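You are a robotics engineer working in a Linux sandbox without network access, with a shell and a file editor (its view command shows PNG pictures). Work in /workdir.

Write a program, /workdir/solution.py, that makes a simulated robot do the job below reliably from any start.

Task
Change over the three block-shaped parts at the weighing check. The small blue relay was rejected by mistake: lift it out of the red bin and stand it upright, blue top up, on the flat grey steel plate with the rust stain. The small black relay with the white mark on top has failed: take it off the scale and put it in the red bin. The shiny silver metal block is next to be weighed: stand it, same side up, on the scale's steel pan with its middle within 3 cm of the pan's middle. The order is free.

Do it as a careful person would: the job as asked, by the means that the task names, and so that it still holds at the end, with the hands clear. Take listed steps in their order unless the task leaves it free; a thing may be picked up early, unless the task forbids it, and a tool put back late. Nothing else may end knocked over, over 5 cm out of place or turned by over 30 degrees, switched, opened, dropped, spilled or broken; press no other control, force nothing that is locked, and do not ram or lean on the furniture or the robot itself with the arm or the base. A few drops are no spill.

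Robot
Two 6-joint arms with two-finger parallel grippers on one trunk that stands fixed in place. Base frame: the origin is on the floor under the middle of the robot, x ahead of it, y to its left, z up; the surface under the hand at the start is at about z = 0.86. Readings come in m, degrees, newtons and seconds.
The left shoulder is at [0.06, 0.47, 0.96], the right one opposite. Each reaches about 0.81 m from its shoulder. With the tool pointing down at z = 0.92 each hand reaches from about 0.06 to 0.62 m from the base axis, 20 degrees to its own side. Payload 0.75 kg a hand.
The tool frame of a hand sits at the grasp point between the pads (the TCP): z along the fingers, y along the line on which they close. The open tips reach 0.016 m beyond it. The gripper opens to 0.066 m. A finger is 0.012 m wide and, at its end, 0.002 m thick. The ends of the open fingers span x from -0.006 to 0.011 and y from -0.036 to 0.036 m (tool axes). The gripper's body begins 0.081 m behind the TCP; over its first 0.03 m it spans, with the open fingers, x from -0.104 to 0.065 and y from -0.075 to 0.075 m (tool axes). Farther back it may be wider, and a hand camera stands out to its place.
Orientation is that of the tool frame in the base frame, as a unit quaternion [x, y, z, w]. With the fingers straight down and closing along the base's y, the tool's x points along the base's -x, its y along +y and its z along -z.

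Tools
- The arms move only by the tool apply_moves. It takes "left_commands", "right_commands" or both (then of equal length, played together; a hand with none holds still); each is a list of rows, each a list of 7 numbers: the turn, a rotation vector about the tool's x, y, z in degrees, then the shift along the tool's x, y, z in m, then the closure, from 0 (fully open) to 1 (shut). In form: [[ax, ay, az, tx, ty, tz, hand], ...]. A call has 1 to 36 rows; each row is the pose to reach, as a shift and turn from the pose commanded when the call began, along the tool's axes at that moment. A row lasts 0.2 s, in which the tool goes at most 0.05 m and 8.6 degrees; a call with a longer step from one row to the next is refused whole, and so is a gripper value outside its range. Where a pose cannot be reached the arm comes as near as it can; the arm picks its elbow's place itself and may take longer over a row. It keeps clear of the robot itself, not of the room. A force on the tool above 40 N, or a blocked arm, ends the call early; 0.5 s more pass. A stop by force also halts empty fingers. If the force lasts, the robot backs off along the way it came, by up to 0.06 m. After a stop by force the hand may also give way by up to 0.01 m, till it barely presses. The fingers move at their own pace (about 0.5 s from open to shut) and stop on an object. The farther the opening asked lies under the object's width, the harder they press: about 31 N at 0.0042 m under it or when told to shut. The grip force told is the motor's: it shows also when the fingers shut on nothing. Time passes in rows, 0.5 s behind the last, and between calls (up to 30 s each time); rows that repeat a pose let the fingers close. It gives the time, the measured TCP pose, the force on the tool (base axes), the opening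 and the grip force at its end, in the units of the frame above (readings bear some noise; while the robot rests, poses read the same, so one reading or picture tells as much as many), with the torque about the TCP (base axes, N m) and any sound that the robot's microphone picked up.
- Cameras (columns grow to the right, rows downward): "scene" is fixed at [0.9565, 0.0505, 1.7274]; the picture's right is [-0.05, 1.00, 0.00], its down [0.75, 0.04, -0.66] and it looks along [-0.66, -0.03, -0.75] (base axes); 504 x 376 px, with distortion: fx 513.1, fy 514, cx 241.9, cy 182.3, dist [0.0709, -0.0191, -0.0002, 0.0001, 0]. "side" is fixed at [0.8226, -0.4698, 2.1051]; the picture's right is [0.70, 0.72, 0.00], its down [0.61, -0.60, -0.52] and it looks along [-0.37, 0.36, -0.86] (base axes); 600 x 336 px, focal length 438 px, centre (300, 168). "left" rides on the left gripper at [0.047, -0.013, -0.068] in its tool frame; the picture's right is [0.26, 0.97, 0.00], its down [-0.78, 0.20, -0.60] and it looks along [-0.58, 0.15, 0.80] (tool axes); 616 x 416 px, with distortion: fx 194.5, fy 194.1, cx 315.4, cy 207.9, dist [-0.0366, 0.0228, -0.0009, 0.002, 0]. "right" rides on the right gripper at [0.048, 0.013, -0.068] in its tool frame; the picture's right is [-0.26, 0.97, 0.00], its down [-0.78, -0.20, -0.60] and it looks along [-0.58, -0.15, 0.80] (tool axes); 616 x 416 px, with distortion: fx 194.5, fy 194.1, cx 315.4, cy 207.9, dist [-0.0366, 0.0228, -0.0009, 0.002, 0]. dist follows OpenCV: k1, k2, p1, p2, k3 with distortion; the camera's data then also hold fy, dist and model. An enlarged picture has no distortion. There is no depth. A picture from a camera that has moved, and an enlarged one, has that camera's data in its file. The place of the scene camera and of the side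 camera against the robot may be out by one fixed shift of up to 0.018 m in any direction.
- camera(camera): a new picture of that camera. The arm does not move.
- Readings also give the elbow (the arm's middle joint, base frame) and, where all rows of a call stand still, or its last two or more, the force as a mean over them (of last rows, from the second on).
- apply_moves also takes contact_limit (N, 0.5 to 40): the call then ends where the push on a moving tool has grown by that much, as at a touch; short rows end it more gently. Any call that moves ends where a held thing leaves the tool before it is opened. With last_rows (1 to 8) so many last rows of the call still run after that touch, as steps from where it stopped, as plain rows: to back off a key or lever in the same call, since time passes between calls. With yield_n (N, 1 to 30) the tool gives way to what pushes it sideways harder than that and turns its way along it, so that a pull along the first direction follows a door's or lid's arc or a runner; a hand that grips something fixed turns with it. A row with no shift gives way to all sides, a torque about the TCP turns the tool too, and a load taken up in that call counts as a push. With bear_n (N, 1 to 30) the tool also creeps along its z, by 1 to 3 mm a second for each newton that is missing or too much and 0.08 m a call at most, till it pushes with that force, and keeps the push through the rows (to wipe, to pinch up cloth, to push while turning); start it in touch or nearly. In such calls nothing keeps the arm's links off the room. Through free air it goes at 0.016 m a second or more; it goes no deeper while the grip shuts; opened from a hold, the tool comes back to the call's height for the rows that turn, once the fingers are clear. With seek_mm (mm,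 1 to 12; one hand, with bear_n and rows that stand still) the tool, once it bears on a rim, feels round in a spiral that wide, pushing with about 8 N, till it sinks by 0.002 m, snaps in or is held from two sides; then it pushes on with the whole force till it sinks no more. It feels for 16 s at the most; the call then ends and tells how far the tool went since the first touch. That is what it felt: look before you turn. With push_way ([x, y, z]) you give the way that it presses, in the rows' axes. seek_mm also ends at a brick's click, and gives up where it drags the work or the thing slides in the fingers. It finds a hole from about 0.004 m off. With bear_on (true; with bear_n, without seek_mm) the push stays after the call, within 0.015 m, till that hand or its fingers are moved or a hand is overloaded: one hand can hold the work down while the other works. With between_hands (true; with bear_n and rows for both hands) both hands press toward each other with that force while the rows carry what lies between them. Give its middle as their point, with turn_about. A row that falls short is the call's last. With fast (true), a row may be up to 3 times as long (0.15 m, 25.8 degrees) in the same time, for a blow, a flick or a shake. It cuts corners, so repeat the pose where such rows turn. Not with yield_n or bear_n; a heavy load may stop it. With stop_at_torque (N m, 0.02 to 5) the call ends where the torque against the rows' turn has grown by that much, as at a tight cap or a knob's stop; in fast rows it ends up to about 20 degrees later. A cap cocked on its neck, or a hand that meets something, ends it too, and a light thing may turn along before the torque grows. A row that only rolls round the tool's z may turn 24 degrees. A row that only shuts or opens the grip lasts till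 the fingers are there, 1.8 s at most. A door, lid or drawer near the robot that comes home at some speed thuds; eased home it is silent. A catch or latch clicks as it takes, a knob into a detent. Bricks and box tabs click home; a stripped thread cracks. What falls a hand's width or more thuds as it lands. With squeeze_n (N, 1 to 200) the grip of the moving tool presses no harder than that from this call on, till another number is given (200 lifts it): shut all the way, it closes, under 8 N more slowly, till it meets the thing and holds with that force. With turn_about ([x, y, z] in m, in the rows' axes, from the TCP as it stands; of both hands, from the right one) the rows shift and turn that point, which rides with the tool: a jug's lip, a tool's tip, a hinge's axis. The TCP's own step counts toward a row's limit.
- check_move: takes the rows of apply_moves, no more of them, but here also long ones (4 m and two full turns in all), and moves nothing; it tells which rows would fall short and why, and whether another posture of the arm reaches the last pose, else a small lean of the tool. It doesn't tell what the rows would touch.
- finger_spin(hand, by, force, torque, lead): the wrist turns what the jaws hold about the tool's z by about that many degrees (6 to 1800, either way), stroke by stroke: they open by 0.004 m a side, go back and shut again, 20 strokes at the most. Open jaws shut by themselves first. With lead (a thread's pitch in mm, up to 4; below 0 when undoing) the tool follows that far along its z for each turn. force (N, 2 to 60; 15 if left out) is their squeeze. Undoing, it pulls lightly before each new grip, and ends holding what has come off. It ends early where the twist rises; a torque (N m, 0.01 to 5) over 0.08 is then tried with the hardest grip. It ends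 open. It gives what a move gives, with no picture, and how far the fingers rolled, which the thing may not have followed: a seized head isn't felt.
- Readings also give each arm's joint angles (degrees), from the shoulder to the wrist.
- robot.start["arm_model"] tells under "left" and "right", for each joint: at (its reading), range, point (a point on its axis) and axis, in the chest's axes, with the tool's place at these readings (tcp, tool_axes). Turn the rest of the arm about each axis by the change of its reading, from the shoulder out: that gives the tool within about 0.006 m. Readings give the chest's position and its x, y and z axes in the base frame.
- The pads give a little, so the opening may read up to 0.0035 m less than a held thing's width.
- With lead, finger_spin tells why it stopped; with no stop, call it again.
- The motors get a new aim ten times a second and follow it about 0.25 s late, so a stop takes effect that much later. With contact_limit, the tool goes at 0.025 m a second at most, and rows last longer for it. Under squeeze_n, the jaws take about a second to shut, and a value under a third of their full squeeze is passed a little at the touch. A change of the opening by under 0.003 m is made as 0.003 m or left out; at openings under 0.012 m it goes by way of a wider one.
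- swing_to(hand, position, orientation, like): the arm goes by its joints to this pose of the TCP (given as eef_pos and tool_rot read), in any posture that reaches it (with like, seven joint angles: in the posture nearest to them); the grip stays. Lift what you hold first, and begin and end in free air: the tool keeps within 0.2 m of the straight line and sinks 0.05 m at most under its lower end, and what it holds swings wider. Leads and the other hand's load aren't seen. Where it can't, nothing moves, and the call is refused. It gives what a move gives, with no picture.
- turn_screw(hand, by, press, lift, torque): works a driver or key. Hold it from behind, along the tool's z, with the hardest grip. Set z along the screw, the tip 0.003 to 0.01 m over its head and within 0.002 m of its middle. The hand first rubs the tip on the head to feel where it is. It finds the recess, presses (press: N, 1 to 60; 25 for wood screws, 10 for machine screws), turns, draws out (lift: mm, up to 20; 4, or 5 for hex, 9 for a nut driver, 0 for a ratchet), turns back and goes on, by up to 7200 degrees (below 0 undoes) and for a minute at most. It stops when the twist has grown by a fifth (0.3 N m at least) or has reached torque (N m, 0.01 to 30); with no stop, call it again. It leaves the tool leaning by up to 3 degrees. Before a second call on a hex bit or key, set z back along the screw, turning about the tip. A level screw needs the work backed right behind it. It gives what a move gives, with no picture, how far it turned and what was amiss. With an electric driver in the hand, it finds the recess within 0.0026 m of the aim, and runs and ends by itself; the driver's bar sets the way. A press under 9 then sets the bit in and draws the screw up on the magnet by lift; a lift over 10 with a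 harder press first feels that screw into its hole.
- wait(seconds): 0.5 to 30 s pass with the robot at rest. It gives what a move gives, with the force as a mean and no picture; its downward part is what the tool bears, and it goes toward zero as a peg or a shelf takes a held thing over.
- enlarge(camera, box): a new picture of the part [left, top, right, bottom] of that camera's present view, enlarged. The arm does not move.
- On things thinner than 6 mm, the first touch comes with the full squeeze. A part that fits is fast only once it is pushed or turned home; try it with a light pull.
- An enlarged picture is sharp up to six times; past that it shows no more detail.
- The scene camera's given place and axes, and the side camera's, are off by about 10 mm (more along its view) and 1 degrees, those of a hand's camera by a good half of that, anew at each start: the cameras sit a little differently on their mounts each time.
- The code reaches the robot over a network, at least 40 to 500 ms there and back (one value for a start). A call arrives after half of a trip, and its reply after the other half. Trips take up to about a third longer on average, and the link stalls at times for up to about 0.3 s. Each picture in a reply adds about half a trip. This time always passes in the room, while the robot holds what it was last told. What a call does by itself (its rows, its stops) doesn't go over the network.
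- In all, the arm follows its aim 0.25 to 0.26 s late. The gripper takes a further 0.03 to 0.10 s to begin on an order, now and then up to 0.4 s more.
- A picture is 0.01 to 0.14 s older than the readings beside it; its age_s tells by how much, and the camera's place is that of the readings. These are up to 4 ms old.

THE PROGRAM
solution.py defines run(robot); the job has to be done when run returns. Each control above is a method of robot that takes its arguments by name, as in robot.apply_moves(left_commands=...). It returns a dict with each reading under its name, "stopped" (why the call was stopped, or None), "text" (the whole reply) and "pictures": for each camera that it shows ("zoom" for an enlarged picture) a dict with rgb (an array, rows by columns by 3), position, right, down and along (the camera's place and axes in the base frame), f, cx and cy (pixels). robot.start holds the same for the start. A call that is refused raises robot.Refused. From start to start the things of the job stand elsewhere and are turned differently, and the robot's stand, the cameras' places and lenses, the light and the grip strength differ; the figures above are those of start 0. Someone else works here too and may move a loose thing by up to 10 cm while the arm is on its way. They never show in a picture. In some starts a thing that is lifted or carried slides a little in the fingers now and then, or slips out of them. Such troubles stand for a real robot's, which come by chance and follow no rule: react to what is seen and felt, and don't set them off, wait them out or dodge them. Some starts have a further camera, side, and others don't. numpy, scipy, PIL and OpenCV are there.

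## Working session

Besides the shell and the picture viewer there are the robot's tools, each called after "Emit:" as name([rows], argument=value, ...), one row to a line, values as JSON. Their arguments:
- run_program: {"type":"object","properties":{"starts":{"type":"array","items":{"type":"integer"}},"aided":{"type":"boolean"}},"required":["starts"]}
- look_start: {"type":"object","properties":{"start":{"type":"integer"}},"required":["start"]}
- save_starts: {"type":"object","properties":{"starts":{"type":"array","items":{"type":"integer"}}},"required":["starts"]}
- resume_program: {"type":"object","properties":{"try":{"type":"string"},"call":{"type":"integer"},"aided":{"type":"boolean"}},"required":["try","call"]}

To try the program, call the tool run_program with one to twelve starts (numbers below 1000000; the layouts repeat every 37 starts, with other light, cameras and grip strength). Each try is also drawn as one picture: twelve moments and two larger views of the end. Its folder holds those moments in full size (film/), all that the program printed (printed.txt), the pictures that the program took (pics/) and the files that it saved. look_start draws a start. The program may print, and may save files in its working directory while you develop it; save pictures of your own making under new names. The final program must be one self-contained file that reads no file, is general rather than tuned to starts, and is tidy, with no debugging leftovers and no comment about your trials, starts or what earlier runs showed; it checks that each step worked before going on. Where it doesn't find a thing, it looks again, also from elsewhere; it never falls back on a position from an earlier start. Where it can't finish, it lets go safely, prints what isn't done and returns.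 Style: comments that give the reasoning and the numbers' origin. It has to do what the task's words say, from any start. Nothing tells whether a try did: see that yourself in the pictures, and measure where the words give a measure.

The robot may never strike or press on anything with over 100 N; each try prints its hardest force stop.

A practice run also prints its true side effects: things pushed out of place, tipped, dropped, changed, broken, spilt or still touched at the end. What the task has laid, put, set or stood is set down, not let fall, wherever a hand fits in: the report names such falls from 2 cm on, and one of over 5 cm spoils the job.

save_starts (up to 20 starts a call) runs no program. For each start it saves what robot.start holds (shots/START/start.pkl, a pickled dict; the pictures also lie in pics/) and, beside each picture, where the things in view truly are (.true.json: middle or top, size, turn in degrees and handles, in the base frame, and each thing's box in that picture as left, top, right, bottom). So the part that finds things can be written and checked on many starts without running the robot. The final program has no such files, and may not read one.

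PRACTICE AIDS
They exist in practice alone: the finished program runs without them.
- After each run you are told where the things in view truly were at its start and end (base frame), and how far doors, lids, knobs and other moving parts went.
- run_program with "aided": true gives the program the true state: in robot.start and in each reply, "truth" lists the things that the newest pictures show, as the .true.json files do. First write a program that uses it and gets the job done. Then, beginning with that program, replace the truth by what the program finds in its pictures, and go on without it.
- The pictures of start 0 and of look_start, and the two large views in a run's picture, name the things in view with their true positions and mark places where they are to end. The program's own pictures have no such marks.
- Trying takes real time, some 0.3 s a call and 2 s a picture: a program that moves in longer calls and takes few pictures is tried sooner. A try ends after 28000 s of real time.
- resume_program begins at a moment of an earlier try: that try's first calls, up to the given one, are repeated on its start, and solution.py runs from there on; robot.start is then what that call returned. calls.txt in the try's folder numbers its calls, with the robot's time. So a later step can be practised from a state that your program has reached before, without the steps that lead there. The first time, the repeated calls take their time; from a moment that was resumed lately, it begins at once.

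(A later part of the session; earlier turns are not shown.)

```bash
cd /workdir; cat src/c_world.py
```

```text
# ------------------------------------------------------------------------------------ things

BIN_FLOOR, PLATE_TOP, PAN_TOP = BENCH + BIN_WALL, BENCH + PLATE_SIZE[2], BENCH + PAN_SIZE[2]
WHOLE_BENCH = ((0.43, 0.0), 0.58)         # middle and radius of a search
MODEL_ERROR = 0.0007                      # how far a real edge lies from its model's
LEVELS = (BENCH, BIN_FLOOR, PLATE_TOP, BENCH + PANEL_SIZE[2], PAN_TOP)


def patch(x0, x1, y0, y1, z):
    """Sample points spread over a level rectangle."""
    return np.array([(x, y, z) for x in np.linspace(x0, x1, 4) for y in np.linspace(y0, y1, 4)])


def solid(x0, x1, y0, y1, z0, z1):
    """A box for clearance tests: middle and half sizes."""
    low, high = np.array([x0, y0, z0]), np.array([x1, y1, z1])
    return (low + high) / 2, (high - low) / 2


class Fingertips:
    """The last 36 mm of both fingers; their outline tells where the hand camera is mounted."""
    error = MODEL_ERROR

    def __init__(self, opening):
        self.solids = [prism(rings[0], rings[1]) for rings in finger_rings(opening)]

    def outline(self, eye):
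        return [("shade", *silhouette(faces, edges[:4] + edges[8:], eye, 0.002, 0.001))
                for faces, edges in self.solids]


class Shape:
    """A thing in one attitude, with its origin in the middle of its underside.

    patches lists colours and where they must show; period is the range of turns to tell apart;
    cell is the step of a search for it; enough is the score that counts as seen.  The bin's and
    the scale's fronts are on the worker's side, so half a turn covers them.
    """
    channel = "any"
    error = MODEL_ERROR
    upright = True
    righting = np.zeros(3)                  # the turn that stands a lying part up again

    def __init__(self, size, period, cell, enough, patches):
        self.size, self.period, self.cell, self.enough = np.array(size), period, cell, enough
        self.patches = patches
        length, width, height = size
        self.top = centred_ring(length, width, height)
        self.faces, self.edges = prism(centred_ring(length, width, 0), self.top)
        self.solids = [solid(-length / 2, length / 2, -width / 2, width / 2, 0, height)]
        self.decks = self.solids                                   # what a part can stand on

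    def outline(self, eye):
        """Runs of edge points seen from the eye: the image they show in, points, ways inward."""
        return [(self.channel, *rim(self.top, eye, self.size[0] / 15, 0.012))]


class Bin(Shape):
    channel = "red"

    def __init__(self):
        x, y, z = BIN_SIZE[0] / 2, BIN_SIZE[1] / 2, BIN_SIZE[2]
        super().__init__(BIN_SIZE, np.pi, 0.005, 0.45,
                         [("red", patch(-0.3 * x, 0.9 * x, -0.85 * y, 0.85 * y, z))])
        self.faces, self.edges = bin_shape()
        wall = BIN_WALL
        self.solids = [solid(-x, x, -y, -y + wall, 0, z), solid(-x, x, y - wall, y, 0, z),
                       solid(x - 3 * wall, x, -y, y, 0, z),      # with its stacking ledge
                       solid(-x, -x + 2 * wall, -y, y, 0, BIN_FRONT),
                       solid(-x, -x + wall, -y, -y + BIN_FLANGE, 0, z),
                       solid(-x, -x + wall, y - BIN_FLANGE, y, 0, z)]
        self.decks = [solid(-x, x, -y, y, 0, wall)]

    def outline(self, eye):
        return [(self.channel, *silhouette(self.faces, self.edges, eye, 0.01, 0.01))]


class Scale(Shape):
    """The scale, with its origin under the middle of the pan."""

    def __init__(self):
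        x, y, z = PAN_SIZE[0] / 2, PAN_SIZE[1] / 2, PAN_SIZE[2]
        depth, width, height = PANEL_SIZE
        super().__init__(PAN_SIZE, np.pi, 0.005, 0.35,
                         [("metal", patch(-0.8 * x, 0.8 * x, -0.8 * y, 0.8 * y, z)),
                          ("slate", patch(-x - 0.06, -x - 0.025, -0.9 * y, -0.25 * y, height))])
        self.solids.append(solid(-x - depth, x + 0.005, -width / 2, width / 2, 0, height))


class Plate(Shape):
    def __init__(self):
        z = PLATE_SIZE[2]
        super().__init__(PLATE_SIZE, np.pi, 0.003, 0.35,
                         [("rust", patch(-0.012, 0.012, -0.01, 0.01, z)),
                          ("metal", np.vstack([patch(0.04, 0.055, -0.032, 0.032, z),
                                               patch(-0.055, -0.04, -0.032, 0.032, z)]))])


class Relay(Shape):
    """A coloured cover on a black skirt a third of the height; when lying, its top faces +x."""
    channel = "shade"

    def __init__(self, colour, upright):
        side, _, height = RELAY_SIZE
        if upright:
            super().__init__(RELAY_SIZE, np.pi / 2, 0.0015, 0.52,
                             [(colour, patch(-0.011, 0.011, -0.011, 0.011, height))])
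        else:
            period = np.pi if colour == "black" else 2 * np.pi      # black ends look alike
            super().__init__((height, side, side), period, 0.0015, 0.52,
                             [(colour, patch(-0.002, 0.02, -0.011, 0.011, side)),
                              ("black", patch(-0.02, -0.013, -0.011, 0.011, side))])
            self.righting = np.array([0, -np.pi / 2, 0])
        self.upright = upright

    def outline(self, eye):
        return [(self.channel, *silhouette(self.faces, self.edges, eye, 0.003, 0.003))]


class Block(Shape):
    """A shiny box with rounded edges.  Its sides mirror the bench and hardly show."""
    channel = "light"

    def __init__(self, size, period, righting):
        x, y, z = size[0] / 2 - BLOCK_ROUNDING, size[1] / 2 - BLOCK_ROUNDING, size[2]
        super().__init__(size, period, 0.0015, 0.42,
                         [("metal", patch(-0.6 * x, 0.6 * x, -0.6 * y, 0.6 * y, z))])
        self.righting, self.upright = np.array(righting), not any(righting)
        self.crown = ring(-x, x, -y, y, z - BLOCK_ROUNDING)
        self.core = prism(ring(-x, x, -y, y, BLOCK_ROUNDING / 2), self.crown)
        self.flat = centred_ring(*(BLOCK_INSET if self.upright else (2 * x, 2 * y)), z)

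    def outline(self, eye):
        border, inward = silhouette(*self.core, eye, 0.003, 0.001)
        runs = [("any", border - BLOCK_ROUNDING * inward, inward)]
        if np.linalg.norm(eye) < 0.22:
            return runs + [("any", *rim(self.flat, eye, 0.002, 0.003))]
        # From afar the flat's border is too fine to see.  The top then mirrors the ceiling, and is
        # bright as far round each edge as the mirrored ray rises by 40 degrees.
        points, ways = along_edges(ring_edges(self.crown), 0.003, 0.001)
        toward = unit(eye - points - ways * dot(eye - points, ways)[:, None])
        normals = unit(toward + unit(np.cross(ways, UP) + 0.9 * UP))
        return runs + [("light", points + BLOCK_ROUNDING * normals, np.cross(toward, ways))]


class Thing:
    """Something on the bench.  Its x, y and turn are in the filter; base is its underside's z."""

    def __init__(self, name, *shapes):
        self.name, self.shapes, self.shape = name, shapes, shapes[0]
        self.base, self.known = BENCH, False


def top_face_candidates(view, camera, shape, base, middle, radius, cover, allowed):
    """The likeliest places (x, y, turn) for a shape within a square about the middle.

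    The picture is laid flat on the plane of the shape's top.  There the top is a rectangle of
    known size, and each place and turn is scored by the edges and colours that it would cover.
    """
    cell = shape.cell
    inner = int(radius / cell) + 1
    border = int(0.85 * max(shape.size[:2]) / cell) + 2
    steps = np.arange(-inner - border, inner + border + 1) * cell
    grid = np.stack(np.meshgrid(middle[0] + steps, middle[1] + steps, [base + shape.size[2]]), -1)[:, :, 0]
    pixels, usable = view.pixels(into(camera, grid))
    usable &= sample(view.masked, pixels) == 0
    coarse = grid[::4, ::4]
    clear = first_hit(cover, np.zeros(3), into(camera, coarse.reshape(-1, 3))) > 0.97
    clear = clear.reshape(coarse.shape[:2]).repeat(4, 0).repeat(4, 1)
    usable &= clear[:len(steps), :len(steps)]
    core = np.s_[border:-border, border:-border]
    wanted = usable[core] & allowed(grid[core])
    if not wanted.any():
        return []
    # Only the rectangle that holds wanted places is worked through.
    left, up, columns, rows = cv2.boundingRect(wanted.astype(np.uint8))
    crop = np.s_[up:up + rows + 2 * border, left:left + columns + 2 * border]
    grid, pixels, usable = grid[crop], pixels[crop], usable[crop]
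    wanted = wanted[up:up + rows, left:left + columns]
    flat = sample(view.channels[shape.channel], pixels).reshape(*usable.shape, -1)
    dy, dx = np.gradient(flat, axis=(0, 1))
    xx, xy, yy = (4 * (a * b).mean(axis=2) for a, b in ((dx, dx), (dx, dy), (dy, dy)))
    # What cannot be seen counts a little, so that a partly hidden thing is still found.
    colours = [np.where(usable, sample(view.colours[name], pixels), 0.4) for name, _ in shape.patches]

    def mean_at(image, points, turn):
        cells = np.rint(carry(frame(turn=turn * UP), points) / cell).astype(int) + border
        return sum(image[j:j + rows, i:i + columns] for i, j, _ in cells) / len(cells)

    best, best_turn = np.zeros((rows, columns)), np.zeros((rows, columns))
    turn_step = 3 * cell / max(shape.size[:2])       # moves a corner by about two cells
    for turn in np.linspace(-0.5, 0.5, int(shape.period / turn_step), endpoint=False) * shape.period:
        c, s = np.cos(turn), np.sin(turn)
        first = np.sqrt(np.abs(c * c * xx + 2 * c * s * xy + s * s * yy))
        second = np.sqrt(np.abs(xx + yy - first ** 2))
        facing = [edge_strength(np.maximum(a - 0.7 * b, 0)) for a, b in ((second, first), (first, second))]
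        facing = [np.where(usable, cv2.dilate(e.astype(np.float32), np.ones((3, 3))), 0.3) for e in facing]
        sides = [mean_at(facing[k % 2], np.linspace(0.88 * a + 0.12 * b, 0.12 * a + 0.88 * b, 7), turn)
                 for k, (a, b) in enumerate(ring_edges(shape.top))]
        score = np.mean([np.sqrt(side + 0.05) for side in sides], axis=0) ** 2
        for image, (_, points) in zip(colours, shape.patches):
            score = score * mean_at(image, points, turn)
        best_turn[score > best] = turn
        best = np.maximum(best, score)
    best *= wanted
    found = []
    for _ in range(3):
        j, i = np.unravel_index(best.argmax(), best.shape)
        if best[j, i] > max(0.08, 0.5 * found[0][0] if found else 0):
            found.append((best[j, i], *grid[j + border, i + border, :2], best_turn[j, i]))
        cv2.circle(best, (int(i), int(j)), int(0.4 * min(shape.size[:2]) / cell), 0, -1)
    return [np.array(place) for _, *place in found]


class Sighting:
    """A shape fitted to a view at a place (x, y, turn) on a base, and how well it agrees."""

    def __init__(self, view, camera, shape, base, fit, cover, by_colour):
        self.view, self.shape, self.base, self.fit = view, shape, base, fit
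        self.place = place_of(camera @ fit.pose)
        self.colour = 1.0
        for name, points in shape.patches if by_colour else []:
            points = carry(fit.pose, points)
            pixels, usable = view.pixels(points)
            usable &= sample(view.masked, pixels[None])[0] == 0
            usable &= first_hit(cover, np.zeros(3), points) > 0.97
            usable &= -unit(points) @ fit.pose[:3, 2] > 0.4       # a grazing look shows only reflections
            if usable.mean() > 0.25:
                self.colour = min(self.colour, sample(view.colours[name], pixels[None])[0][usable].mean())
        # Print, glare and shadows may spoil up to 40 % of a patch; half an outline is plenty.
        self.likeness = fit.match * soft(self.colour, 0.15, 0.6)
        self.score = self.likeness * soft(fit.share, 0.1, 0.5) ** 0.5
        self.good = self.score > shape.enough
        # A view speaks for or against the thing by how much of it shows, in full from 60 pixels.
        pixels = shape.size.max() * view.focal[0] / np.linalg.norm(fit.pose[:3, 3])
        self.weight = soft(fit.share, 0.15, 0.6) * min(pixels / 60, 1)
        self.evidence = self.weight * (self.likeness - shape.enough)


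class World:
    """A Kalman filter over the robot's errors and the things' places."""

    # How far a loose thing may be from where a search or an earlier look put it: x, y, turn.
    LOOSE = np.array([0.006, 0.006, 8 * DEG])

    def __init__(self, start):
        self.bin, self.scale = Thing("red bin", Bin()), Thing("scale", Scale())
        self.plate = Thing("steel plate", Plate())
        self.blue = Thing("blue relay", Relay("blue", True), Relay("blue", False))
        self.black = Thing("black relay", Relay("black", True), Relay("black", False))
        # The block's width and height are too alike to tell apart.  So it is sought as upright or
        # on end, and only a close look at its upper face shows that it has rolled over.
        across, length = (BLOCK_SIZE[0] + BLOCK_SIZE[2]) / 2, BLOCK_SIZE[1]
        self.block = Thing("silver block", Block(BLOCK_SIZE, np.pi, (0, 0, 0)),
                           Block((across, across, length), np.pi / 2, (np.pi / 2, 0, 0)))
        self.rolled = Block((across, length, across), 2 * np.pi, (0, np.pi / 2, 0))
        self.rolled.error = BLOCK_SIZE[2] - across
        self.fixtures = (self.bin, self.scale, self.plate)
        self.parts = (self.blue, self.black, self.block)
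        self.things = self.fixtures + self.parts
        self.blue.base, self.black.base = BIN_FLOOR, PAN_TOP       # where the task says they are
        self.links, self.mounts = {}, {}
        self.snags = {side: [] for side in SIDES}                  # poses in which an arm was stopped
        # Starting doubts, after the task's figures: tool off by 2 to 6 degrees, mostly in the
        # wrist; hand cameras by 6 mm and 0.6 degrees; fixed ones by 10 + 18 mm and 1 degree.
        doubts = {thing: self.LOOSE for thing in self.things}
        for side in SIDES:
            self.links[side] = Linkage(start["arm_model"][side], np.array(start["chest position"]))
            self.mounts[side] = np.linalg.inv(tool_reading(start, side)) @ View(side, start["pictures"][side]).told
            doubts[side, "joints"] = np.array([1, 1, 1.2, 2.5, 2.5, 2.5]) * DEG
            doubts[side] = [0.006] * 3 + [0.5 * DEG] * 3
        self.fixed_cameras = [name for name in start["pictures"] if name not in SIDES]
        for name in self.fixed_cameras:
            doubts[name] = [0.015, 0.015, 0.022] + [1.2 * DEG] * 3
        ends = np.cumsum([len(doubt) for doubt in doubts.values()])
        self.slots = {key: np.arange(end - len(doubts[key]), end) for key, end in zip(doubts, ends)}
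        self.state = np.zeros(ends[-1])
        self.covariance = np.diag(np.concatenate(list(doubts.values())) ** 2)

    # Poses that follow from the state.

    def true_tool(self, side, reading, state=None):
        state = self.state if state is None else state
        return self.links[side].shifted(reading, state[self.slots[side, "joints"]])

    def reading_for(self, side, tool):
        """What the arm reads when its tool truly has this pose."""
        reading = tool
        for _ in range(3):
            reading = reading @ np.linalg.inv(self.true_tool(side, reading)) @ tool
        return reading

    def camera_pose(self, view, state=None):
        state = self.state if state is None else state
        pose, error = view.told, state[self.slots[view.camera]]
        if view.camera in SIDES:
            mount = self.mounts[view.camera]
            pose = self.true_tool(view.camera, pose @ np.linalg.inv(mount), state) @ mount
        return pose @ frame(error[:3], error[3:])

    def place(self, thing):
        return self.state[self.slots[thing]]

    def pose(self, thing):
        return standing(self.place(thing), thing.base)

    def within(self, thing, points, margin):
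        """Which points lie over the thing, at least the margin inside its border."""
        return (np.abs(into(self.pose(thing), points)[..., :2]) < thing.shape.size[:2] / 2 - margin).all(-1)

    def ground(self, points):
        """The height of the surface under each point."""
        height = np.full(points.shape[:-1], BENCH)
        for thing in self.fixtures:
            for middle, half in thing.shape.decks * thing.known:
                over = (np.abs(into(self.pose(thing), points) - middle)[..., :2] < half[:2]).all(-1)
                height = np.where(over, np.maximum(height, BENCH + middle[2] + half[2]), height)
        return height

    def clearance(self, points, without=None, grace=0.0):
        """How near each set of points (sets by points by 3) comes to the bench and the things.

        Points with a grace are meant to come close to what the part stands on, and count as that
        much higher over bench, plate and scale.
        """
        raised = points + np.multiply.outer(grace, UP)
        nearest = raised[..., 2].min(axis=-1) - BENCH
        for thing in self.things:
            if thing.known and thing is not without:
                local = into(self.pose(thing), raised if thing in (self.plate, self.scale) else points)
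                x, y, z = np.moveaxis(local, -1, 0).astype(np.float32)
                for middle, half in thing.shape.solids:
                    gap = sum(np.maximum(np.abs(along - m) - h, 0) ** 2
                              for along, m, h in zip((x, y, z), middle.tolist(), half.tolist()))
                    nearest = np.minimum(nearest, np.sqrt(gap.min(axis=-1)))
        return nearest

    # The filter.

    def put(self, thing, shape, base, place):
        """Starts a thing afresh at a place, unrelated to all that was known of it."""
        slot = self.slots[thing]
        thing.shape, thing.base, thing.known = shape, base, True
        self.state[slot] = place
        self.covariance[slot, :] = self.covariance[:, slot] = 0
        self.covariance[slot, slot] = (self.LOOSE * 10) ** 2

    def arm_moved(self, side, distance):
        """The offsets change with posture and load: about 0.3 degrees over 0.2 m."""
        slot = self.slots[side, "joints"]
        self.covariance[slot, slot] += (np.array([0.15, 0.2, 0.2, 0.3, 0.3, 0.3]) * DEG) ** 2 * distance / 0.2

    def _slope(self, relative, state, keys):
        """A pose that depends on the state, and its derivative."""
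        pose, slope = relative(state), np.zeros((6, len(state)))
        for index in np.concatenate([self.slots[key] for key in keys]):
            slope[:, index] = offset(pose, relative(state + 1e-6 * (np.arange(len(state)) == index))) / 1e-6
        return pose, slope

    def _camera_keys(self, view):
        return [view.camera] + [(view.camera, "joints")] * (view.camera in SIDES)

    def _update(self, relative, keys, fit):
        """Takes in a fitted pose, relinearising since the first errors are several degrees."""
        state = self.state
        for _ in range(3):
            pose, slope = self._slope(relative, state, keys)
            shared = self.covariance @ slope.T
            gain = shared @ np.linalg.solve(np.eye(6) + fit.information @ slope @ shared, fit.information)
            state = self.state + gain @ (slope @ (state - self.state) - offset(fit.pose, pose))
        self.state = state
        self.covariance = self.covariance - gain @ shared.T
        self.covariance = (self.covariance + self.covariance.T) / 2

    # Looking.

    def hand_view(self, side, picture, faces):
        """A hand camera's view with these faces, given in the tool's frame, masked out."""
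        view = View(side, picture)
        view.mask_out(carry(self._tool_in_camera(side, self.state), faces))
        return view

    def shows_top(self, view):
        """Whether the block's upper face looks like its top, judged in a close-up.

        Going outward, the top stays even and then ends in a step; the sides shade off slowly.
        """
        pose = np.linalg.inv(self.camera_pose(view)) @ self.pose(self.block)
        points, ways = along_edges(ring_edges(self.block.shape.flat), 0.002, 0.006)
        outward = np.cross(ways, UP)
        # On the sides that face away from the camera, the outline would pass for that step.
        near = dot(outward, into(pose, np.zeros(3)) - points) > 0
        steps = np.arange(-0.008, 0.003, 0.0002)[:, None, None]
        lines = points[near] + steps * outward[near]
        shade = np.mean([sample(view.channels["light"], view.pixels(carry(pose, lines + k * ways[near]))[0])
                         for k in np.linspace(-0.002, 0.002, 9)], axis=0)
        change = np.abs(shade[2:] - shade[:-2])
        # Each change from 3 mm inside the border on, against the largest that lies 0.8 mm or more within it.
        sharpness = change[25:] / (np.maximum.accumulate(change)[21:-4] + 0.001)
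        self.dbg=np.percentile(sharpness.max(axis=0),[25,50,75])
        return np.median(sharpness.max(axis=0)) > 5

    def _tool_in_camera(self, side, state):
        error = state[self.slots[side]]
        return np.linalg.inv(self.mounts[side] @ frame(error[:3], error[3:]))

    def find_mount(self, side, picture, opening):
        """Fits the fingertips; tells whether they were seen well enough to count."""
        def relative(state):
            return self._tool_in_camera(side, state)

        pose, slope = self._slope(relative, self.state, [side])
        fit = Fit(View(side, picture), Fingertips(opening), pose, slope @ self.covariance @ slope.T, [])
        if fit.match > 0.6:
            self._update(relative, [side], fit)
        return fit.match > 0.6

    def _cover(self, camera, thing):
        """Faces of the bin and the scale that may hide the thing, in the camera's frame."""
        return [into(camera, carry(self.pose(other), face)) for other in (self.bin, self.scale)
                if other.known and other is not thing for face in other.shape.faces]

    def _sight(self, view, thing, shape, base, place, doubt, by_colour=True):
        """Fits a shape near a place.  Without a doubt, the place is the filter's and as sure."""
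        def relative(state):
            return np.linalg.inv(self.camera_pose(view, state)) @ standing(state[slot], base)

        slot, state = self.slots[thing], self.state.copy()
        state[slot] = place
        keys = self._camera_keys(view) + [thing] * (doubt is None)
        pose, slope = self._slope(relative, state, keys)
        spread = slope @ self.covariance @ slope.T + np.diag([0.001] * 3 + [0.2 * DEG] * 3) ** 2
        if doubt is not None:
            # The search has absorbed the camera's error along the bench; tilt and height remain.
            level = np.array([0, 0, 1, 1, 1, 0])
            spread = spread * np.outer(level, level) + np.diag(np.insert(doubt, 2, [0, 0, 0])) ** 2
        camera = self.camera_pose(view)
        cover = self._cover(camera, thing)
        return Sighting(view, camera, shape, base, Fit(view, shape, pose, spread, cover), cover, by_colour)

    def check(self, view, thing):
        """The thing as it shows at its known place."""
        doubt = None if thing in (self.bin, self.scale) else self.LOOSE
        return self._sight(view, thing, thing.shape, thing.base, self.place(thing), doubt, thing in self.parts)

    def search(self, view, thing, middle, radius, fallen):
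        """Sightings within the radius; a fallen part may lie on any side and on anything."""
        camera, sightings = self.camera_pose(view), []
        cover = self._cover(camera, thing)
        options = itertools.product(thing.shapes, LEVELS) if fallen else [(thing.shape, thing.base)]
        for shape, base in options:
            def allowed(points):
                if thing in self.fixtures:
                    return on_bench(points)
                free = on_bench(points) & (np.abs(self.ground(points) - base) < 1e-4)
                for other in self.parts:
                    if other.known and other is not thing:
                        free &= ~self.within(other, points, 0)
                return free

            doubt = np.array([4 * shape.cell, 4 * shape.cell, 8 * DEG])
            for place in top_face_candidates(view, camera, shape, base, middle, radius, cover, allowed):
                sightings.append(self._sight(view, thing, shape, base, place, doubt))
        return [sighting for sighting in sightings if sighting.good]

    def locate(self, thing, views, middle, radius, fallen=False):
        """Finds the thing anew, at the place that the views together speak for most."""
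        found = [sighting for view in views for sighting in self.search(view, thing, middle, radius, fallen)]
        found = sorted(found, key=lambda sighting: -sighting.evidence)[:8]
        trials = [[first] + [self._sight(view, thing, first.shape, first.base, first.place, self.LOOSE)
                             for view in views if view is not first.view] for first in found]
        best = max(trials, key=lambda trial: sum(s.evidence for s in trial), default=[])
        self.dbg=[(round(sum(s.evidence for s in t),2),t[0].place[:2].round(2)) for t in trials]
        thing.known = sum(s.evidence for s in best) > 0
        for sighting in best if thing.known else []:
            if sighting.good:
                self.accept(thing, sighting, afresh=sighting is best[0])
        return thing.known

    def refresh(self, thing, view):
        """Looks for a known thing at its place and round it, and returns the best sighting."""
        sighting, before = self.check(view, thing), self.place(thing).copy()
        expected = sighting
        # Someone may have moved it, by 0.1 m at most.  Large things are often partly hidden by an
        # arm, so for them a poor match means little unless most of the outline is in view.
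        if thing in self.parts and sighting.score < 0.65 or sighting.weight > 0.8 and sighting.score < 0.4:
            for rival in self.search(view, thing, before, 0.11, False):
                if rival.score > max(expected.score, thing.shape.enough) + 0.1 and rival.score > sighting.score:
                    sighting = rival
        if sighting.good:
            change = sighting.place - before
            moved = np.hypot(*change[:2]) > 0.008 or abs(wrap(change[2], thing.shape.period)) > 8 * DEG
            self.accept(thing, sighting, afresh=moved and (thing in self.parts or sighting is not expected))
        return sighting

    def has_toppled(self, part, sighting):
        """Whether the part, lying some other way, explains the picture clearly better."""
        rivals = self.search(sighting.view, part, self.place(part), 0.03, fallen=True)
        return any(abs(rival.shape.size[2] - part.shape.size[2]) > 0.005 and rival.score > sighting.score + 0.08
                   for rival in rivals)

    def accept(self, thing, sighting, afresh):
        def relative(state):
            return np.linalg.inv(self.camera_pose(view, state)) @ standing(state[self.slots[thing]], thing.base)

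        view = sighting.view
        if afresh:
            self.put(thing, sighting.shape, sighting.base, sighting.place)
        self._update(relative, self._camera_keys(view) + [thing], sighting.fit)


def standing(place, base):
    return frame((place[0], place[1], base), place[2] * UP)


def place_of(pose):
    return np.array([pose[0, 3], pose[1, 3], np.arctan2(pose[1, 0], pose[0, 0])])


def on_bench(points):
    """The part of the bench that the arms serve: in front of the robot and between its shoulders."""
    return (points[..., 0] > 0.18) & (points[..., 0] < 0.68) & (np.abs(points[..., 1]) < 0.58)


def tool_reading(reply, side):
    tool = frame(reply[side + "_eef_pos"])
    tool[:3, :3] = Rotation.from_quat(reply[side + "_tool_rot"]).as_matrix()
    return tool
```

```bash
cd /workdir; cat src/d_plan.py src/e_arm.py
```

```text
# ---------------------------------------------------------------------------------- planning

# Shoulder to wrist.  The arm is straight at 0.606; nearer to that, the elbow's friction alone
# reads as the 40 N that stop a move.
REACH = 0.58
TRAVEL = BENCH + 0.18     # at this height the fingertips pass 37 mm over the bin's rim
HEADROOM = 0.022          # for a carried part: it may slide down by 15 mm, and the arm strays by 5
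TIGHTEST = 0.004          # no pose is used that comes nearer to anything
FINGERS_DOWN = np.diag([-1.0, 1.0, -1.0])


def tool_poses(attitudes):
    """Tool poses from rows of x, y, z, the lean as a level rotation vector, and the turn."""
    attitudes = np.atleast_2d(attitudes)
    lean = Rotation.from_rotvec(np.c_[attitudes[:, 3:5], np.zeros(len(attitudes))])
    tools = np.tile(np.eye(4), (len(attitudes), 1, 1))
    tools[:, :3, :3] = (lean * Rotation.from_rotvec(attitudes[:, 5:] * UP)).as_matrix() @ FINGERS_DOWN
    tools[:, :3, 3] = attitudes[:, :3]
    return tools


def attitude(link, tool):
    """The reverse of tool_poses, with the turn counted so that the wrist never rolls over its stop."""
    lean = unit(np.cross(-UP, tool[:3, 2])) * np.arccos(np.clip(-tool[2, 2], -1, 1))
    ahead = -(frame(turn=-lean) @ tool)[:3, 0]
    out = link.wrist(tool) - link.shoulder
    bearing = np.arctan2(out[1], out[0])
    return np.r_[tool[:3, 3], lean[:2], bearing + wrap(np.arctan2(ahead[1], ahead[0]) - bearing)]


def within_reach(link, tool):
    """The pose, leaned about its TCP toward the shoulder as far as the reach demands."""
    axis = unit(np.cross(tool[:3, 3] - link.shoulder, UP))
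    for angle in np.arange(0, 50) * DEG:
        leaned = frame(tool[:3, 3], axis * angle) @ frame(-tool[:3, 3]) @ tool
        if link.stretch(leaned) <= REACH:
            break
    return leaned


def step_count(a, b, step):
    """How many steps, of that length or 6 degrees at most, lead from one attitude to another."""
    return int(max(np.linalg.norm(b[:3] - a[:3]) / step, np.linalg.norm(b[3:] - a[3:]) / (6 * DEG))) + 1


def line(link, start, end, step):
    """Poses on the way from one pose to another, without the first."""
    a, b = attitude(link, start), attitude(link, end)
    return [within_reach(link, tool) for tool in tool_poses(np.linspace(a, b, step_count(a, b, step) + 1)[1:])]


def lifted(tool, height):
    return frame(height * UP) @ tool


def opening_for(width):
    """14 mm a side, twice what the arm strays on its way down, or all that the gripper has."""
    return min(width + 0.028, FULL_OPENING)


def hand_points(opening):
    """Points on the hand's edges, so close that no wall of the bin fits between, and their grace."""
    fingers = [edge for rings in finger_rings(opening) for a, b in zip(rings, rings[1:]) for edge in zip(a, b)]
    body = []
    for half, profile in HAND:
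        ends = [np.array([(x, y, z) for x, z in profile]) for y in (-half, half)]
        body += list(zip(*ends)) + [edge for end in ends for edge in zip(end, end[1:])]
    points = np.vstack([along_edges(fingers, 0.02)[0], along_edges(body, 0.009)[0]])
    points = np.unique(points.round(4), axis=0)
    return points, np.where(points[:, 2] > -0.03, 0.016, 0.0)


def grip_width(shape, grip):
    return np.abs(grip[:3, 1]).round() @ shape.size


def grips(shape):
    """Tool poses in a part's frame with the pads flat on two sides, their costs, and which are centred."""
    poses, costs, centred = [], [], []
    tilts = np.array([-50, -40, -30, -20, -10, -5, 0, 5, 10, 20, 30, 40, 50]) * DEG
    for quarter, tilt in itertools.product(range(4), tilts):
        axes = frame(turn=quarter * np.pi / 2 * UP)[:3, :3] @ FINGERS_DOWN @ frame(turn=(0, tilt, 0))[:3, :3]
        # Just over the middle, so that the part hangs steady, with the tips 7 mm off the ground.
        height = max(shape.size[2] / 2 + 0.004, TIP * np.cos(tilt) + 0.005 * abs(np.sin(tilt)) + 0.007)
        # Where room is short, the pads may sit higher or a sixth of the side off its middle.
        aside = shape.size[quarter % 2] / 6
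        for along, up in itertools.product((0, -aside, aside), (0, 0.006) if shape.size[2] > 0.04 else (0,)):
            pose = np.eye(4)
            pose[:3, :3] = axes
            pose[:3, 3] = (height + up) * UP - PAD_X * axes[:, 0] + along * np.cross(axes[:, 1], UP)
            poses.append(pose)
            centred.append(along == up == 0)
            # The block's long way leaves the open fingers only 6 mm a side.
            costs.append(1.0 * (along != 0) + 0.8 * (up != 0) + 4.0 * (grip_width(shape, pose) > 0.05))
    return np.array(poses), np.array(costs), np.array(centred)


def skewed(shape, grip):
    """Poses leaned sideways or rolled from a grip, and their costs; closing pads square the part up."""
    poses, costs = [], []
    for lean, roll in itertools.product(np.array([-20, -10, 0, 10, 20]) * DEG, np.array([-20, 0, 20]) * DEG):
        # Leaning lowers one fingertip, which the whole hand must make up for.
        dip = opening_for(grip_width(shape, grip)) / 2 * abs(np.sin(lean))
        poses.append(lifted(grip @ frame(turn=(lean, 0, roll)), dip))
        costs.append(np.hypot(lean, roll) / (4 * DEG))
    return np.array(poses), np.array(costs)


class Destination:
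    """Where to set a part down: its frame's pose there, and how it will then stand."""

    def __init__(self, pose, shape, stand, rest):
        self.pose, self.shape, self.stand, self.rest = pose, shape, stand, rest


class Planner:
    """Chooses arm, grip and destination.  Costs are bare numbers: 1 is a slight awkwardness."""

    STOPOVER = 3.0        # what it costs to set a part down on the way and take it up again
    CRAMPED = 10.0        # from this cost on, a square grip has only some 6 mm of room
    DEAD_END = 100.0      # a stopover with no known way on is still better than nothing

    def __init__(self, world):
        self.world = world

    def cost(self, side, part, tools, opening):
        """How awkward each tool pose is for this arm; inf if out of reach or too tight."""
        link, shape = self.world.links[side], tools.shape[:-2]
        tools = tools.reshape(-1, 4, 4)
        stretch, (twist, bend, roll) = link.stretch(tools), link.angles(tools).T[3:]
        lean = np.arccos(np.clip(-tools[:, 2, 2], -1, 1))
        # The wrist's stops are at 126 degrees of bend and 175 of roll.  It must also stay bent
        # downward: where it is straight, two of its axes fall together and swing wildly.
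        possible = ((stretch < REACH - 0.002) & (lean < 53 * DEG) & (np.abs(roll) < 155 * DEG)
                    & (bend < 118 * DEG) & (bend * np.cos(twist) > 12 * DEG))
        points, grace = hand_points(opening)
        gap = np.zeros(len(tools))
        for batch in np.array_split(np.flatnonzero(possible), possible.sum() // 500 + 1):
            gap[batch] = self.world.clearance(carry(tools[batch], points), part, grace)
        cost = (1.5 * soft(stretch, 0.535, REACH) ** 2 + soft(np.abs(roll), 80 * DEG, 155 * DEG) ** 2
                + (lean / (35 * DEG)) ** 2 + 12 * soft(gap, 0.025, TIGHTEST) ** 3)
        # What has stopped the arm once may do so again, so a different attitude is tried there.
        for snag in self.world.snags[side]:
            near = soft(np.linalg.norm(tools[:, :3, 3] - snag[:3, 3], axis=1), 0.08, 0.04)
            cost += 4 * near * soft(np.abs(tools - snag).max(axis=(1, 2)), 0.4, 0)
        return np.where(gap > TIGHTEST, cost, np.inf).reshape(shape)

    def grip_costs(self, side, part, shape, poses, tried):
        """The cost of each of these grips on the part at each of these poses."""
        widths = np.array([grip_width(shape, grip) for grip in tried])
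        costs = np.empty((len(poses), len(tried)))
        for width in np.unique(widths):
            tools = poses[:, None] @ tried[None, widths == width]
            costs[:, widths == width] = self.cost(side, part, tools, opening_for(width))
        return costs

    def _free(self, part, spot, base):
        """Whether a part has level ground there and 25 mm of room, however it is turned."""
        radius = np.linalg.norm(part.shape.size[:2]) / 2
        circle = np.array([(np.cos(a), np.sin(a), 0) for a in np.arange(0, 2 * np.pi, np.pi / 8)])
        spot = np.array([spot[0], spot[1], base])
        level = np.abs(self.world.ground(spot + (radius + 0.008) * circle) - base).max() < 1e-4
        return level and self.world.clearance(spot + radius * circle + 0.002 * UP, part, 0.025) > 0.02

    def _crowding(self, part, spot):
        """The cost of standing near another part, where the hand would be cramped later."""
        return sum(4 * soft(np.linalg.norm(self.world.place(other)[:2] - spot), 0.12, 0.06)
                   for other in self.world.parts if other.known and other is not part)

    def _destinations(self, part, shape, spots, stand_up, step):
        """The part on each free spot (x, y, base, cost) in every turn, as it lies or stood up."""
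        after = part.shapes[0] if stand_up else shape
        tipping = frame(after.size[2] / 2 * UP, shape.righting * stand_up) @ frame(-shape.size[2] / 2 * UP)
        stands = [(standing((x, y, turn), base), cost + self._crowding(part, (x, y))) for x, y, base, cost in spots
                  if self._free(part, (x, y), base) for turn in np.arange(0, 2 * np.pi, step)]
        return [Destination(stand @ tipping, after, stand, cost) for stand, cost in stands]

    def goals(self, part, shape):
        """Where the task wants the part; the middle of its place is best."""
        world = self.world
        if part is world.blue:
            holder, base = world.plate, PLATE_TOP
            spots = [(x, 0, abs(x) / 0.04) for x in (-0.04, -0.02, 0, 0.02, 0.04)]
        elif part is world.black:
            holder, base = world.bin, BIN_FLOOR
            spots = [(x, y, abs(x + 0.03) / 0.1 + abs(y) / 0.04)
                     for x in (-0.07, -0.05, -0.03, 0, 0.03) for y in (-0.02, -0.01, 0, 0.01)]
        else:
            holder, base = world.scale, PAN_TOP
            spots = [(0, 0, 0), (-0.007, -0.007, 1.5)]
        spots = [(*carry(world.pose(holder), np.array([[x, y, 0]]))[0, :2], base, cost) for x, y, cost in spots]
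        # The black relay may go into the bin as it lies.
        return self._destinations(part, shape, spots, not shape.upright and part is not world.black, 15 * DEG)

    def stopovers(self, part, shape):
        """Free spots in the reach of both arms, each with the cost of the way on from there."""
        world = self.world
        # The bench surely reaches as far toward the robot as the scale that stands on it.
        front = carry(world.pose(world.scale), np.array([[-PAN_SIZE[0] / 2 - PANEL_SIZE[0], 0, 0]]))[0, 0]
        spots = []
        for x, y in itertools.product(front + np.arange(0.04, 0.15, 0.025), np.arange(-0.12, 0.19, 0.03)):
            base = float(world.ground(np.array([x, y, 0])))
            if abs(base - BENCH) < 1e-4 or abs(base - PAN_TOP) < 1e-4:
                spots.append((x, y, base, self.STOPOVER + 0.5 * (base > BENCH) + soft(x - front, 0.09, 0.04)))
        goals, stood = self.goals(part, shape), []
        if not shape.upright and part is not world.black:
            stood = self._destinations(part, shape, spots, True, 30 * DEG)
            self._add_onward(part, stood, self.goals(part, part.shapes[0]))
        stops = self._destinations(part, shape, spots, False, 30 * DEG)
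        self._add_onward(part, stops, goals + [stop for stop in stood if stop.rest < self.DEAD_END])
        return stops + stood

    def _best_of(self, side, part, shape, destinations, tried):
        """For each grip, the least cost of getting the part to one of the destinations, and which."""
        if not destinations or not len(tried):
            return np.full(len(tried), np.inf), np.zeros(len(tried), int)
        costs = self.grip_costs(side, part, shape, np.array([d.pose for d in destinations]), tried)
        costs += np.array([d.rest for d in destinations])[:, None]
        return costs.min(axis=0), costs.argmin(axis=0)

    def _add_onward(self, part, stops, destinations):
        """Adds to each stop the cost of taking the part from there to one of the destinations."""
        if not stops:
            return
        shape, stands = stops[0].shape, np.array([stop.stand for stop in stops])
        best, (tried, own, centred) = np.full(len(stops), self.DEAD_END), grips(shape)
        tried, own = tried[centred], own[centred]
        for side in SIDES:
            rest = own + self._best_of(side, part, shape, destinations, tried)[0]
            useful = np.argsort(rest)[:min(np.isfinite(rest).sum(), 16)]
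            if len(useful):
                costs = self.grip_costs(side, part, shape, stands, tried[useful]) + rest[useful]
                best = np.minimum(best, costs.min(axis=1))
        for stop, cost in zip(stops, best):
            stop.rest += cost

    def _approaches(self, side, part):
        """For each grip on the part, the cost of getting there and the pose to take, in its frame."""
        shape, (tried, own, _), pose = part.shape, grips(part.shape), self.world.pose(part)[None]
        costs = own + self.grip_costs(side, part, shape, pose, tried)[0]
        # The block is too heavy for the pads to square it up.
        if costs.min() < self.CRAMPED or part is self.world.block:
            return costs, tried
        poses, extra = (np.array(each) for each in zip(*(skewed(shape, grip) for grip in tried)))
        costs = self.grip_costs(side, part, shape, pose, poses.reshape(-1, 4, 4)).reshape(extra.shape) + extra
        return own + costs.min(axis=1), poses[np.arange(len(tried)), costs.argmin(axis=1)]

    def pick(self, part):
        """The best way to take the part up, as cost, arm, grip and approach; inf if there is none."""
        shape, (tried, _, centred) = part.shape, grips(part.shape)
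        options = {side: self._approaches(side, part) for side in SIDES}
        cheapest = min(costs.min() for costs, _ in options.values())
        best, choice = np.inf, (None, None, None)
        for destinations in (self.goals, self.stopovers):
            if best < cheapest + self.STOPOVER + 2:
                break
            destinations = destinations(part, shape)
            for side, (costs, approaches) in options.items():
                # The 30 cheapest grips, and the centred ones that a stopover was chosen for.
                useful = np.flatnonzero(np.isfinite(costs) & (centred | (costs <= np.sort(costs)[29])))
                total = costs[useful] + self._best_of(side, part, shape, destinations, tried[useful])[0]
                if len(useful) and total.min() < best:
                    index = useful[total.argmin()]
                    best, choice = total.min(), (side, tried[index], approaches[index])
        return (best, *choice)

    def release(self, side, part, grip, tool):
        """The best destination for a part that the tool holds with this grip, or None."""
        link, best, choice = self.world.links[side], np.inf, None
        for destinations in (self.goals, self.stopovers):
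            if best < self.STOPOVER + 2:
                break
            destinations = destinations(part, part.shape)
            for destination in destinations:
                # Turning the wrist makes the way longer.
                destination.rest += abs(link.angles(destination.pose @ grip)[5] - link.angles(tool)[5]) / np.pi
            (cost,), (index,) = self._best_of(side, part, part.shape, destinations, grip[None])
            if cost < best:
                best, choice = cost, destinations[index]
        return choice

    def low_way(self, side, part, grip, start, end):
        """A way for the held part that hugs the ground, so that a slip does the least harm.

        It begins straight over the start and ends straight over the end, and keeps HEADROOM from
        everything.
        """
        link, hand = self.world.links[side], hand_points(grip_width(part.shape, grip))[0]
        points = np.vstack([hand, into(grip, along_edges(part.shape.edges, 0.009)[0])])
        a, b = attitude(link, start), attitude(link, end)
        stations = np.linspace(a, b, step_count(a, b, 0.015) + 1)

        def pose(station, height):
            return within_reach(link, tool_poses(np.r_[station[:2], height, station[3:]])[0])

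        heights = []
        for station in stations:
            height = TRAVEL + 0.06
            while self.world.clearance(carry(pose(station, height - 0.005), points), part) > HEADROOM:
                height -= 0.005
            heights.append(height)
        # Each station is passed at its neighbours' height at least, and short dips are bridged.
        heights = maximum_filter1d(minimum_filter1d(maximum_filter1d(heights, 5), 5), 3)
        heights[[0, -1]] = np.maximum(heights[[0, -1]], (a[2], b[2]))
        poses = [pose(station, height) for station, height in zip(stations, heights)]
        return poses[:1] + [tool for pair in zip(poses, poses[1:]) for tool in line(link, *pair, 0.022)]


# ------------------------------------------------------------------------------------ moving

class Mishap(Exception):
    """A step did not work out.  The job goes on from whatever the state then is."""


class Arm:
    """One arm, steered by where its tool truly is.

    Each joint lags behind its command: by one amount while it turns forward, and by less while
    it turns back.  In between, friction holds it.  Both amounts are learnt from move to move, and
    every command is aimed beyond its target by the one that applies.
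    """

    PLAY = np.array([0.3, 1.8, 1.0, 0.25, 0.55, 0.3]) * DEG      # between the two, as measured
    # More lag than this means that something is in the way, and pushing harder would be wrong.
    LEAST_LAG = np.array([-1.2, -4.5, -3.0, -1.5, -1.5, -1.5]) * DEG
    MOST_LAG = np.array([1.2, 1.5, 2.0, 1.5, 2.0, 1.5]) * DEG

    def __init__(self, robot, world, side):
        self.robot, self.world, self.side, self.link = robot, world, side, world.links[side]
        self.command = self.reading = tool_reading(robot.start, side)
        self.forward_lag = np.array([0.15, 0.2, 0.2, 0.2, 0.3, 0.15]) * DEG
        self.opening = robot.start[side + "_width"]
        self.closure = float(np.clip(1 - self.opening / FULL_OPENING, 0, 1))
        self.part = self.grip = None        # what it holds, and the tool's pose in that part's frame
        self.mount_known = False

    @property
    def tool(self):
        return self.world.true_tool(self.side, self.reading)

    @property
    def lag(self):
        return wrap(self.link.angles(self.command) - self.link.angles(self.reading))

    def _play(self, aims, **options):
        """Runs through these commanded poses; tells why it was stopped, if it was."""
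        steps = [offset(self.command, aim) for aim in aims]
        rows = [[*(step[3:] / DEG).tolist(), *step[:3].tolist(), self.closure] for step in steps]
        try:
            reply = self.robot.apply_moves(**{self.side + "_commands": rows}, **options)
        except self.robot.Refused as refusal:
            raise Mishap(f"a move of the {self.side} arm was refused: {refusal}") from refusal
        lag, before, self.reading = self.lag, self.reading, tool_reading(reply, self.side)
        self.opening, stopped = reply[self.side + "_width"], reply["stopped"]
        # A call that ends early, or feels its way, leaves the command where the arm has got to.
        if stopped or options:
            self.command = self.reading
        elif "out of reach" in reply["text"]:
            self.command, stopped = self.link.shifted(self.reading, lag), "out of reach"
        else:
            self.command = aims[-1]
        way = offset(before, self.reading)
        self.world.arm_moved(self.side, np.linalg.norm(way[:3]) + 0.15 * np.linalg.norm(way[3:]))
        return stopped

    def _steer(self, tools):
        """One call through these true poses; tells why it was stopped, if it was."""
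        start = self.link.angles(self.reading)
        angles, lag, heading, aims = start, self.lag, np.zeros(6), [self.command]
        for tool in tools:
            reading = self.world.reading_for(self.side, tool)
            # A turn of under 0.15 degrees is worth no change of direction.
            turn = wrap(self.link.angles(reading) - angles)
            turn *= np.abs(turn) > 0.15 * DEG
            angles, heading = angles + turn, np.where(turn != 0, np.sign(turn), heading)
            lag = np.select([turn > 0, turn < 0], [self.forward_lag, self.forward_lag - self.PLAY], lag)
            aim = self.link.shifted(reading, np.clip(lag, self.LEAST_LAG, self.MOST_LAG))
            # No step may be longer than a row allows: 0.05 m and 8.6 degrees.
            last, step = aims[-1], offset(aims[-1], aim)
            count = int(max(np.linalg.norm(step[:3]) / 0.045, np.linalg.norm(step[3:]) / (8 * DEG))) + 1
            aims += [last @ frame(step[:3] * k / count, step[3:] * k / count) for k in range(1, count + 1)]
        stopped = self._play(aims[1:])
        if not stopped:
            # A joint that has kept turning shows one of its two lags; any other lies between them.
            moving = heading * wrap(self.link.angles(self.reading) - start) > 0.3 * DEG
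            between = np.clip(self.forward_lag, self.lag, self.lag + self.PLAY)
            self.forward_lag = np.where(moving, self.lag + self.PLAY * (heading < 0), between)
        return stopped

    def has_lost_part(self):
        return self.part is not None and self.opening < grip_width(self.part.shape, self.grip) - 0.008

    def _check_load(self):
        if self.has_lost_part():
            raise Mishap(f"the {self.part.name} has slipped out")

    def _snag(self, what):
        self.world.snags[self.side].append(self.tool)
        raise Mishap(f"the {self.side} arm {what}")

    def follow(self, tools, stride):
        """Goes through the poses, taking the lag anew after every stride of them."""
        for first in range(0, len(tools), stride):
            stopped = self._steer(tools[first:first + stride])
            self._check_load()
            if stopped:
                self._snag(f"was stopped: {stopped}")

    def settle(self, tool, tolerance):
        """Corrects until the TCP, and the hand 0.08 m behind it, are that near the pose.

        Up and down it allows more: the shoulder has the most play.
        """
        tool = within_reach(self.link, tool)
        for _ in range(6):
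            shift, turn = (tool - self.tool)[:3, 3] * (1, 1, 0.7), offset(self.tool, tool)[3:]
            error = max(np.linalg.norm(shift), 0.08 * np.linalg.norm(turn))
            if error < tolerance:
                return
            self.follow([tool], 1)
        # Friction accounts for 10 mm at most.
        if error > tolerance + 0.01:
            self._snag("does not get to its aim")

    def go(self, tool, tolerance, step=0.02, stride=10):
        self.follow(line(self.link, self.tool, tool, step), stride)
        self.settle(tool, tolerance)

    def creep(self, tool, tolerance):
        """A careful move among things: 0.05 m a second, corrected every 30 mm."""
        self.go(tool, tolerance, 0.01, 3)

    def rise(self, height):
        """Straight up to a height; nothing on the bench overhangs, so that is always free."""
        if self.tool[2, 3] < height - 0.005:
            self.follow(line(self.link, self.tool, lifted(self.tool, height - self.tool[2, 3]), 0.015), 3)

    def travel(self, tool):
        """Over the top of everything to above the pose."""
        self.rise(TRAVEL)
        above = lifted(tool, max(TRAVEL - tool[2, 3], 0))
        self.go(above, 0.008, 0.02 if self.part else 0.035)

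    def set_fingers(self, opening):
        self.closure = float(1 - opening / FULL_OPENING)
        self._play([self.command] * 2)

    def touch_down(self, tool):
        """Lowers the held part until it bears on something; the pose is where that should happen.

        A part that has slid in the fingers touches early, so the last 15 mm are felt.  The force
        reading is mostly friction, and the robot's own light push does the feeling.  In 15 rows it
        creeps farther than friction can hold back: no headway then means contact.
        """
        self.creep(lifted(tool, 0.015), 0.003)
        self.dbg=[]
        for _ in range(5):
            before, down = self.tool[2, 3], -self.reading[2, :3]
            stopped = self._play([self.command] * 15, bear_n=4, push_way=down.tolist())
            self.dbg.append((0,before-self.tool[2,3]))
            gap = self.tool[2, 3] - tool[2, 3]
            if stopped or before - self.tool[2, 3] < 0.001 or gap < -0.012:
                break
        self._check_load()
        if not -0.012 < gap < HEADROOM + 0.004:
            raise Mishap(f"the {self.part.name} found no footing at the expected height")

    def close_up(self, view, points):
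        """An enlarged picture of the part of the present view that holds these points."""
        pixels = view.pixels(into(self.world.camera_pose(view), points))[0]
        box = np.r_[np.maximum(pixels.min(axis=0) - 8, 0), np.minimum(pixels.max(axis=0) + 8, view.extent)]
        return View(self.side, self.robot.enlarge(camera=self.side, box=box.astype(int).tolist())["pictures"]["zoom"])

    def look(self):
        """A view from the hand's camera, with fingers and load masked out."""
        if not self.mount_known and not self.part:
            # This part of the picture holds both open fingertips.
            zoom = self.robot.enlarge(camera=self.side, box=[200, 100, 430, 255])["pictures"]["zoom"]
            self.mount_known = self.world.find_mount(self.side, zoom, self.opening)
        picture = self.robot.camera(camera=self.side)["pictures"][self.side]
        load = [into(self.grip, self.part.shape.faces)] if self.part else []
        return self.world.hand_view(self.side, picture, np.vstack([finger_faces(self.opening)] + load))
```

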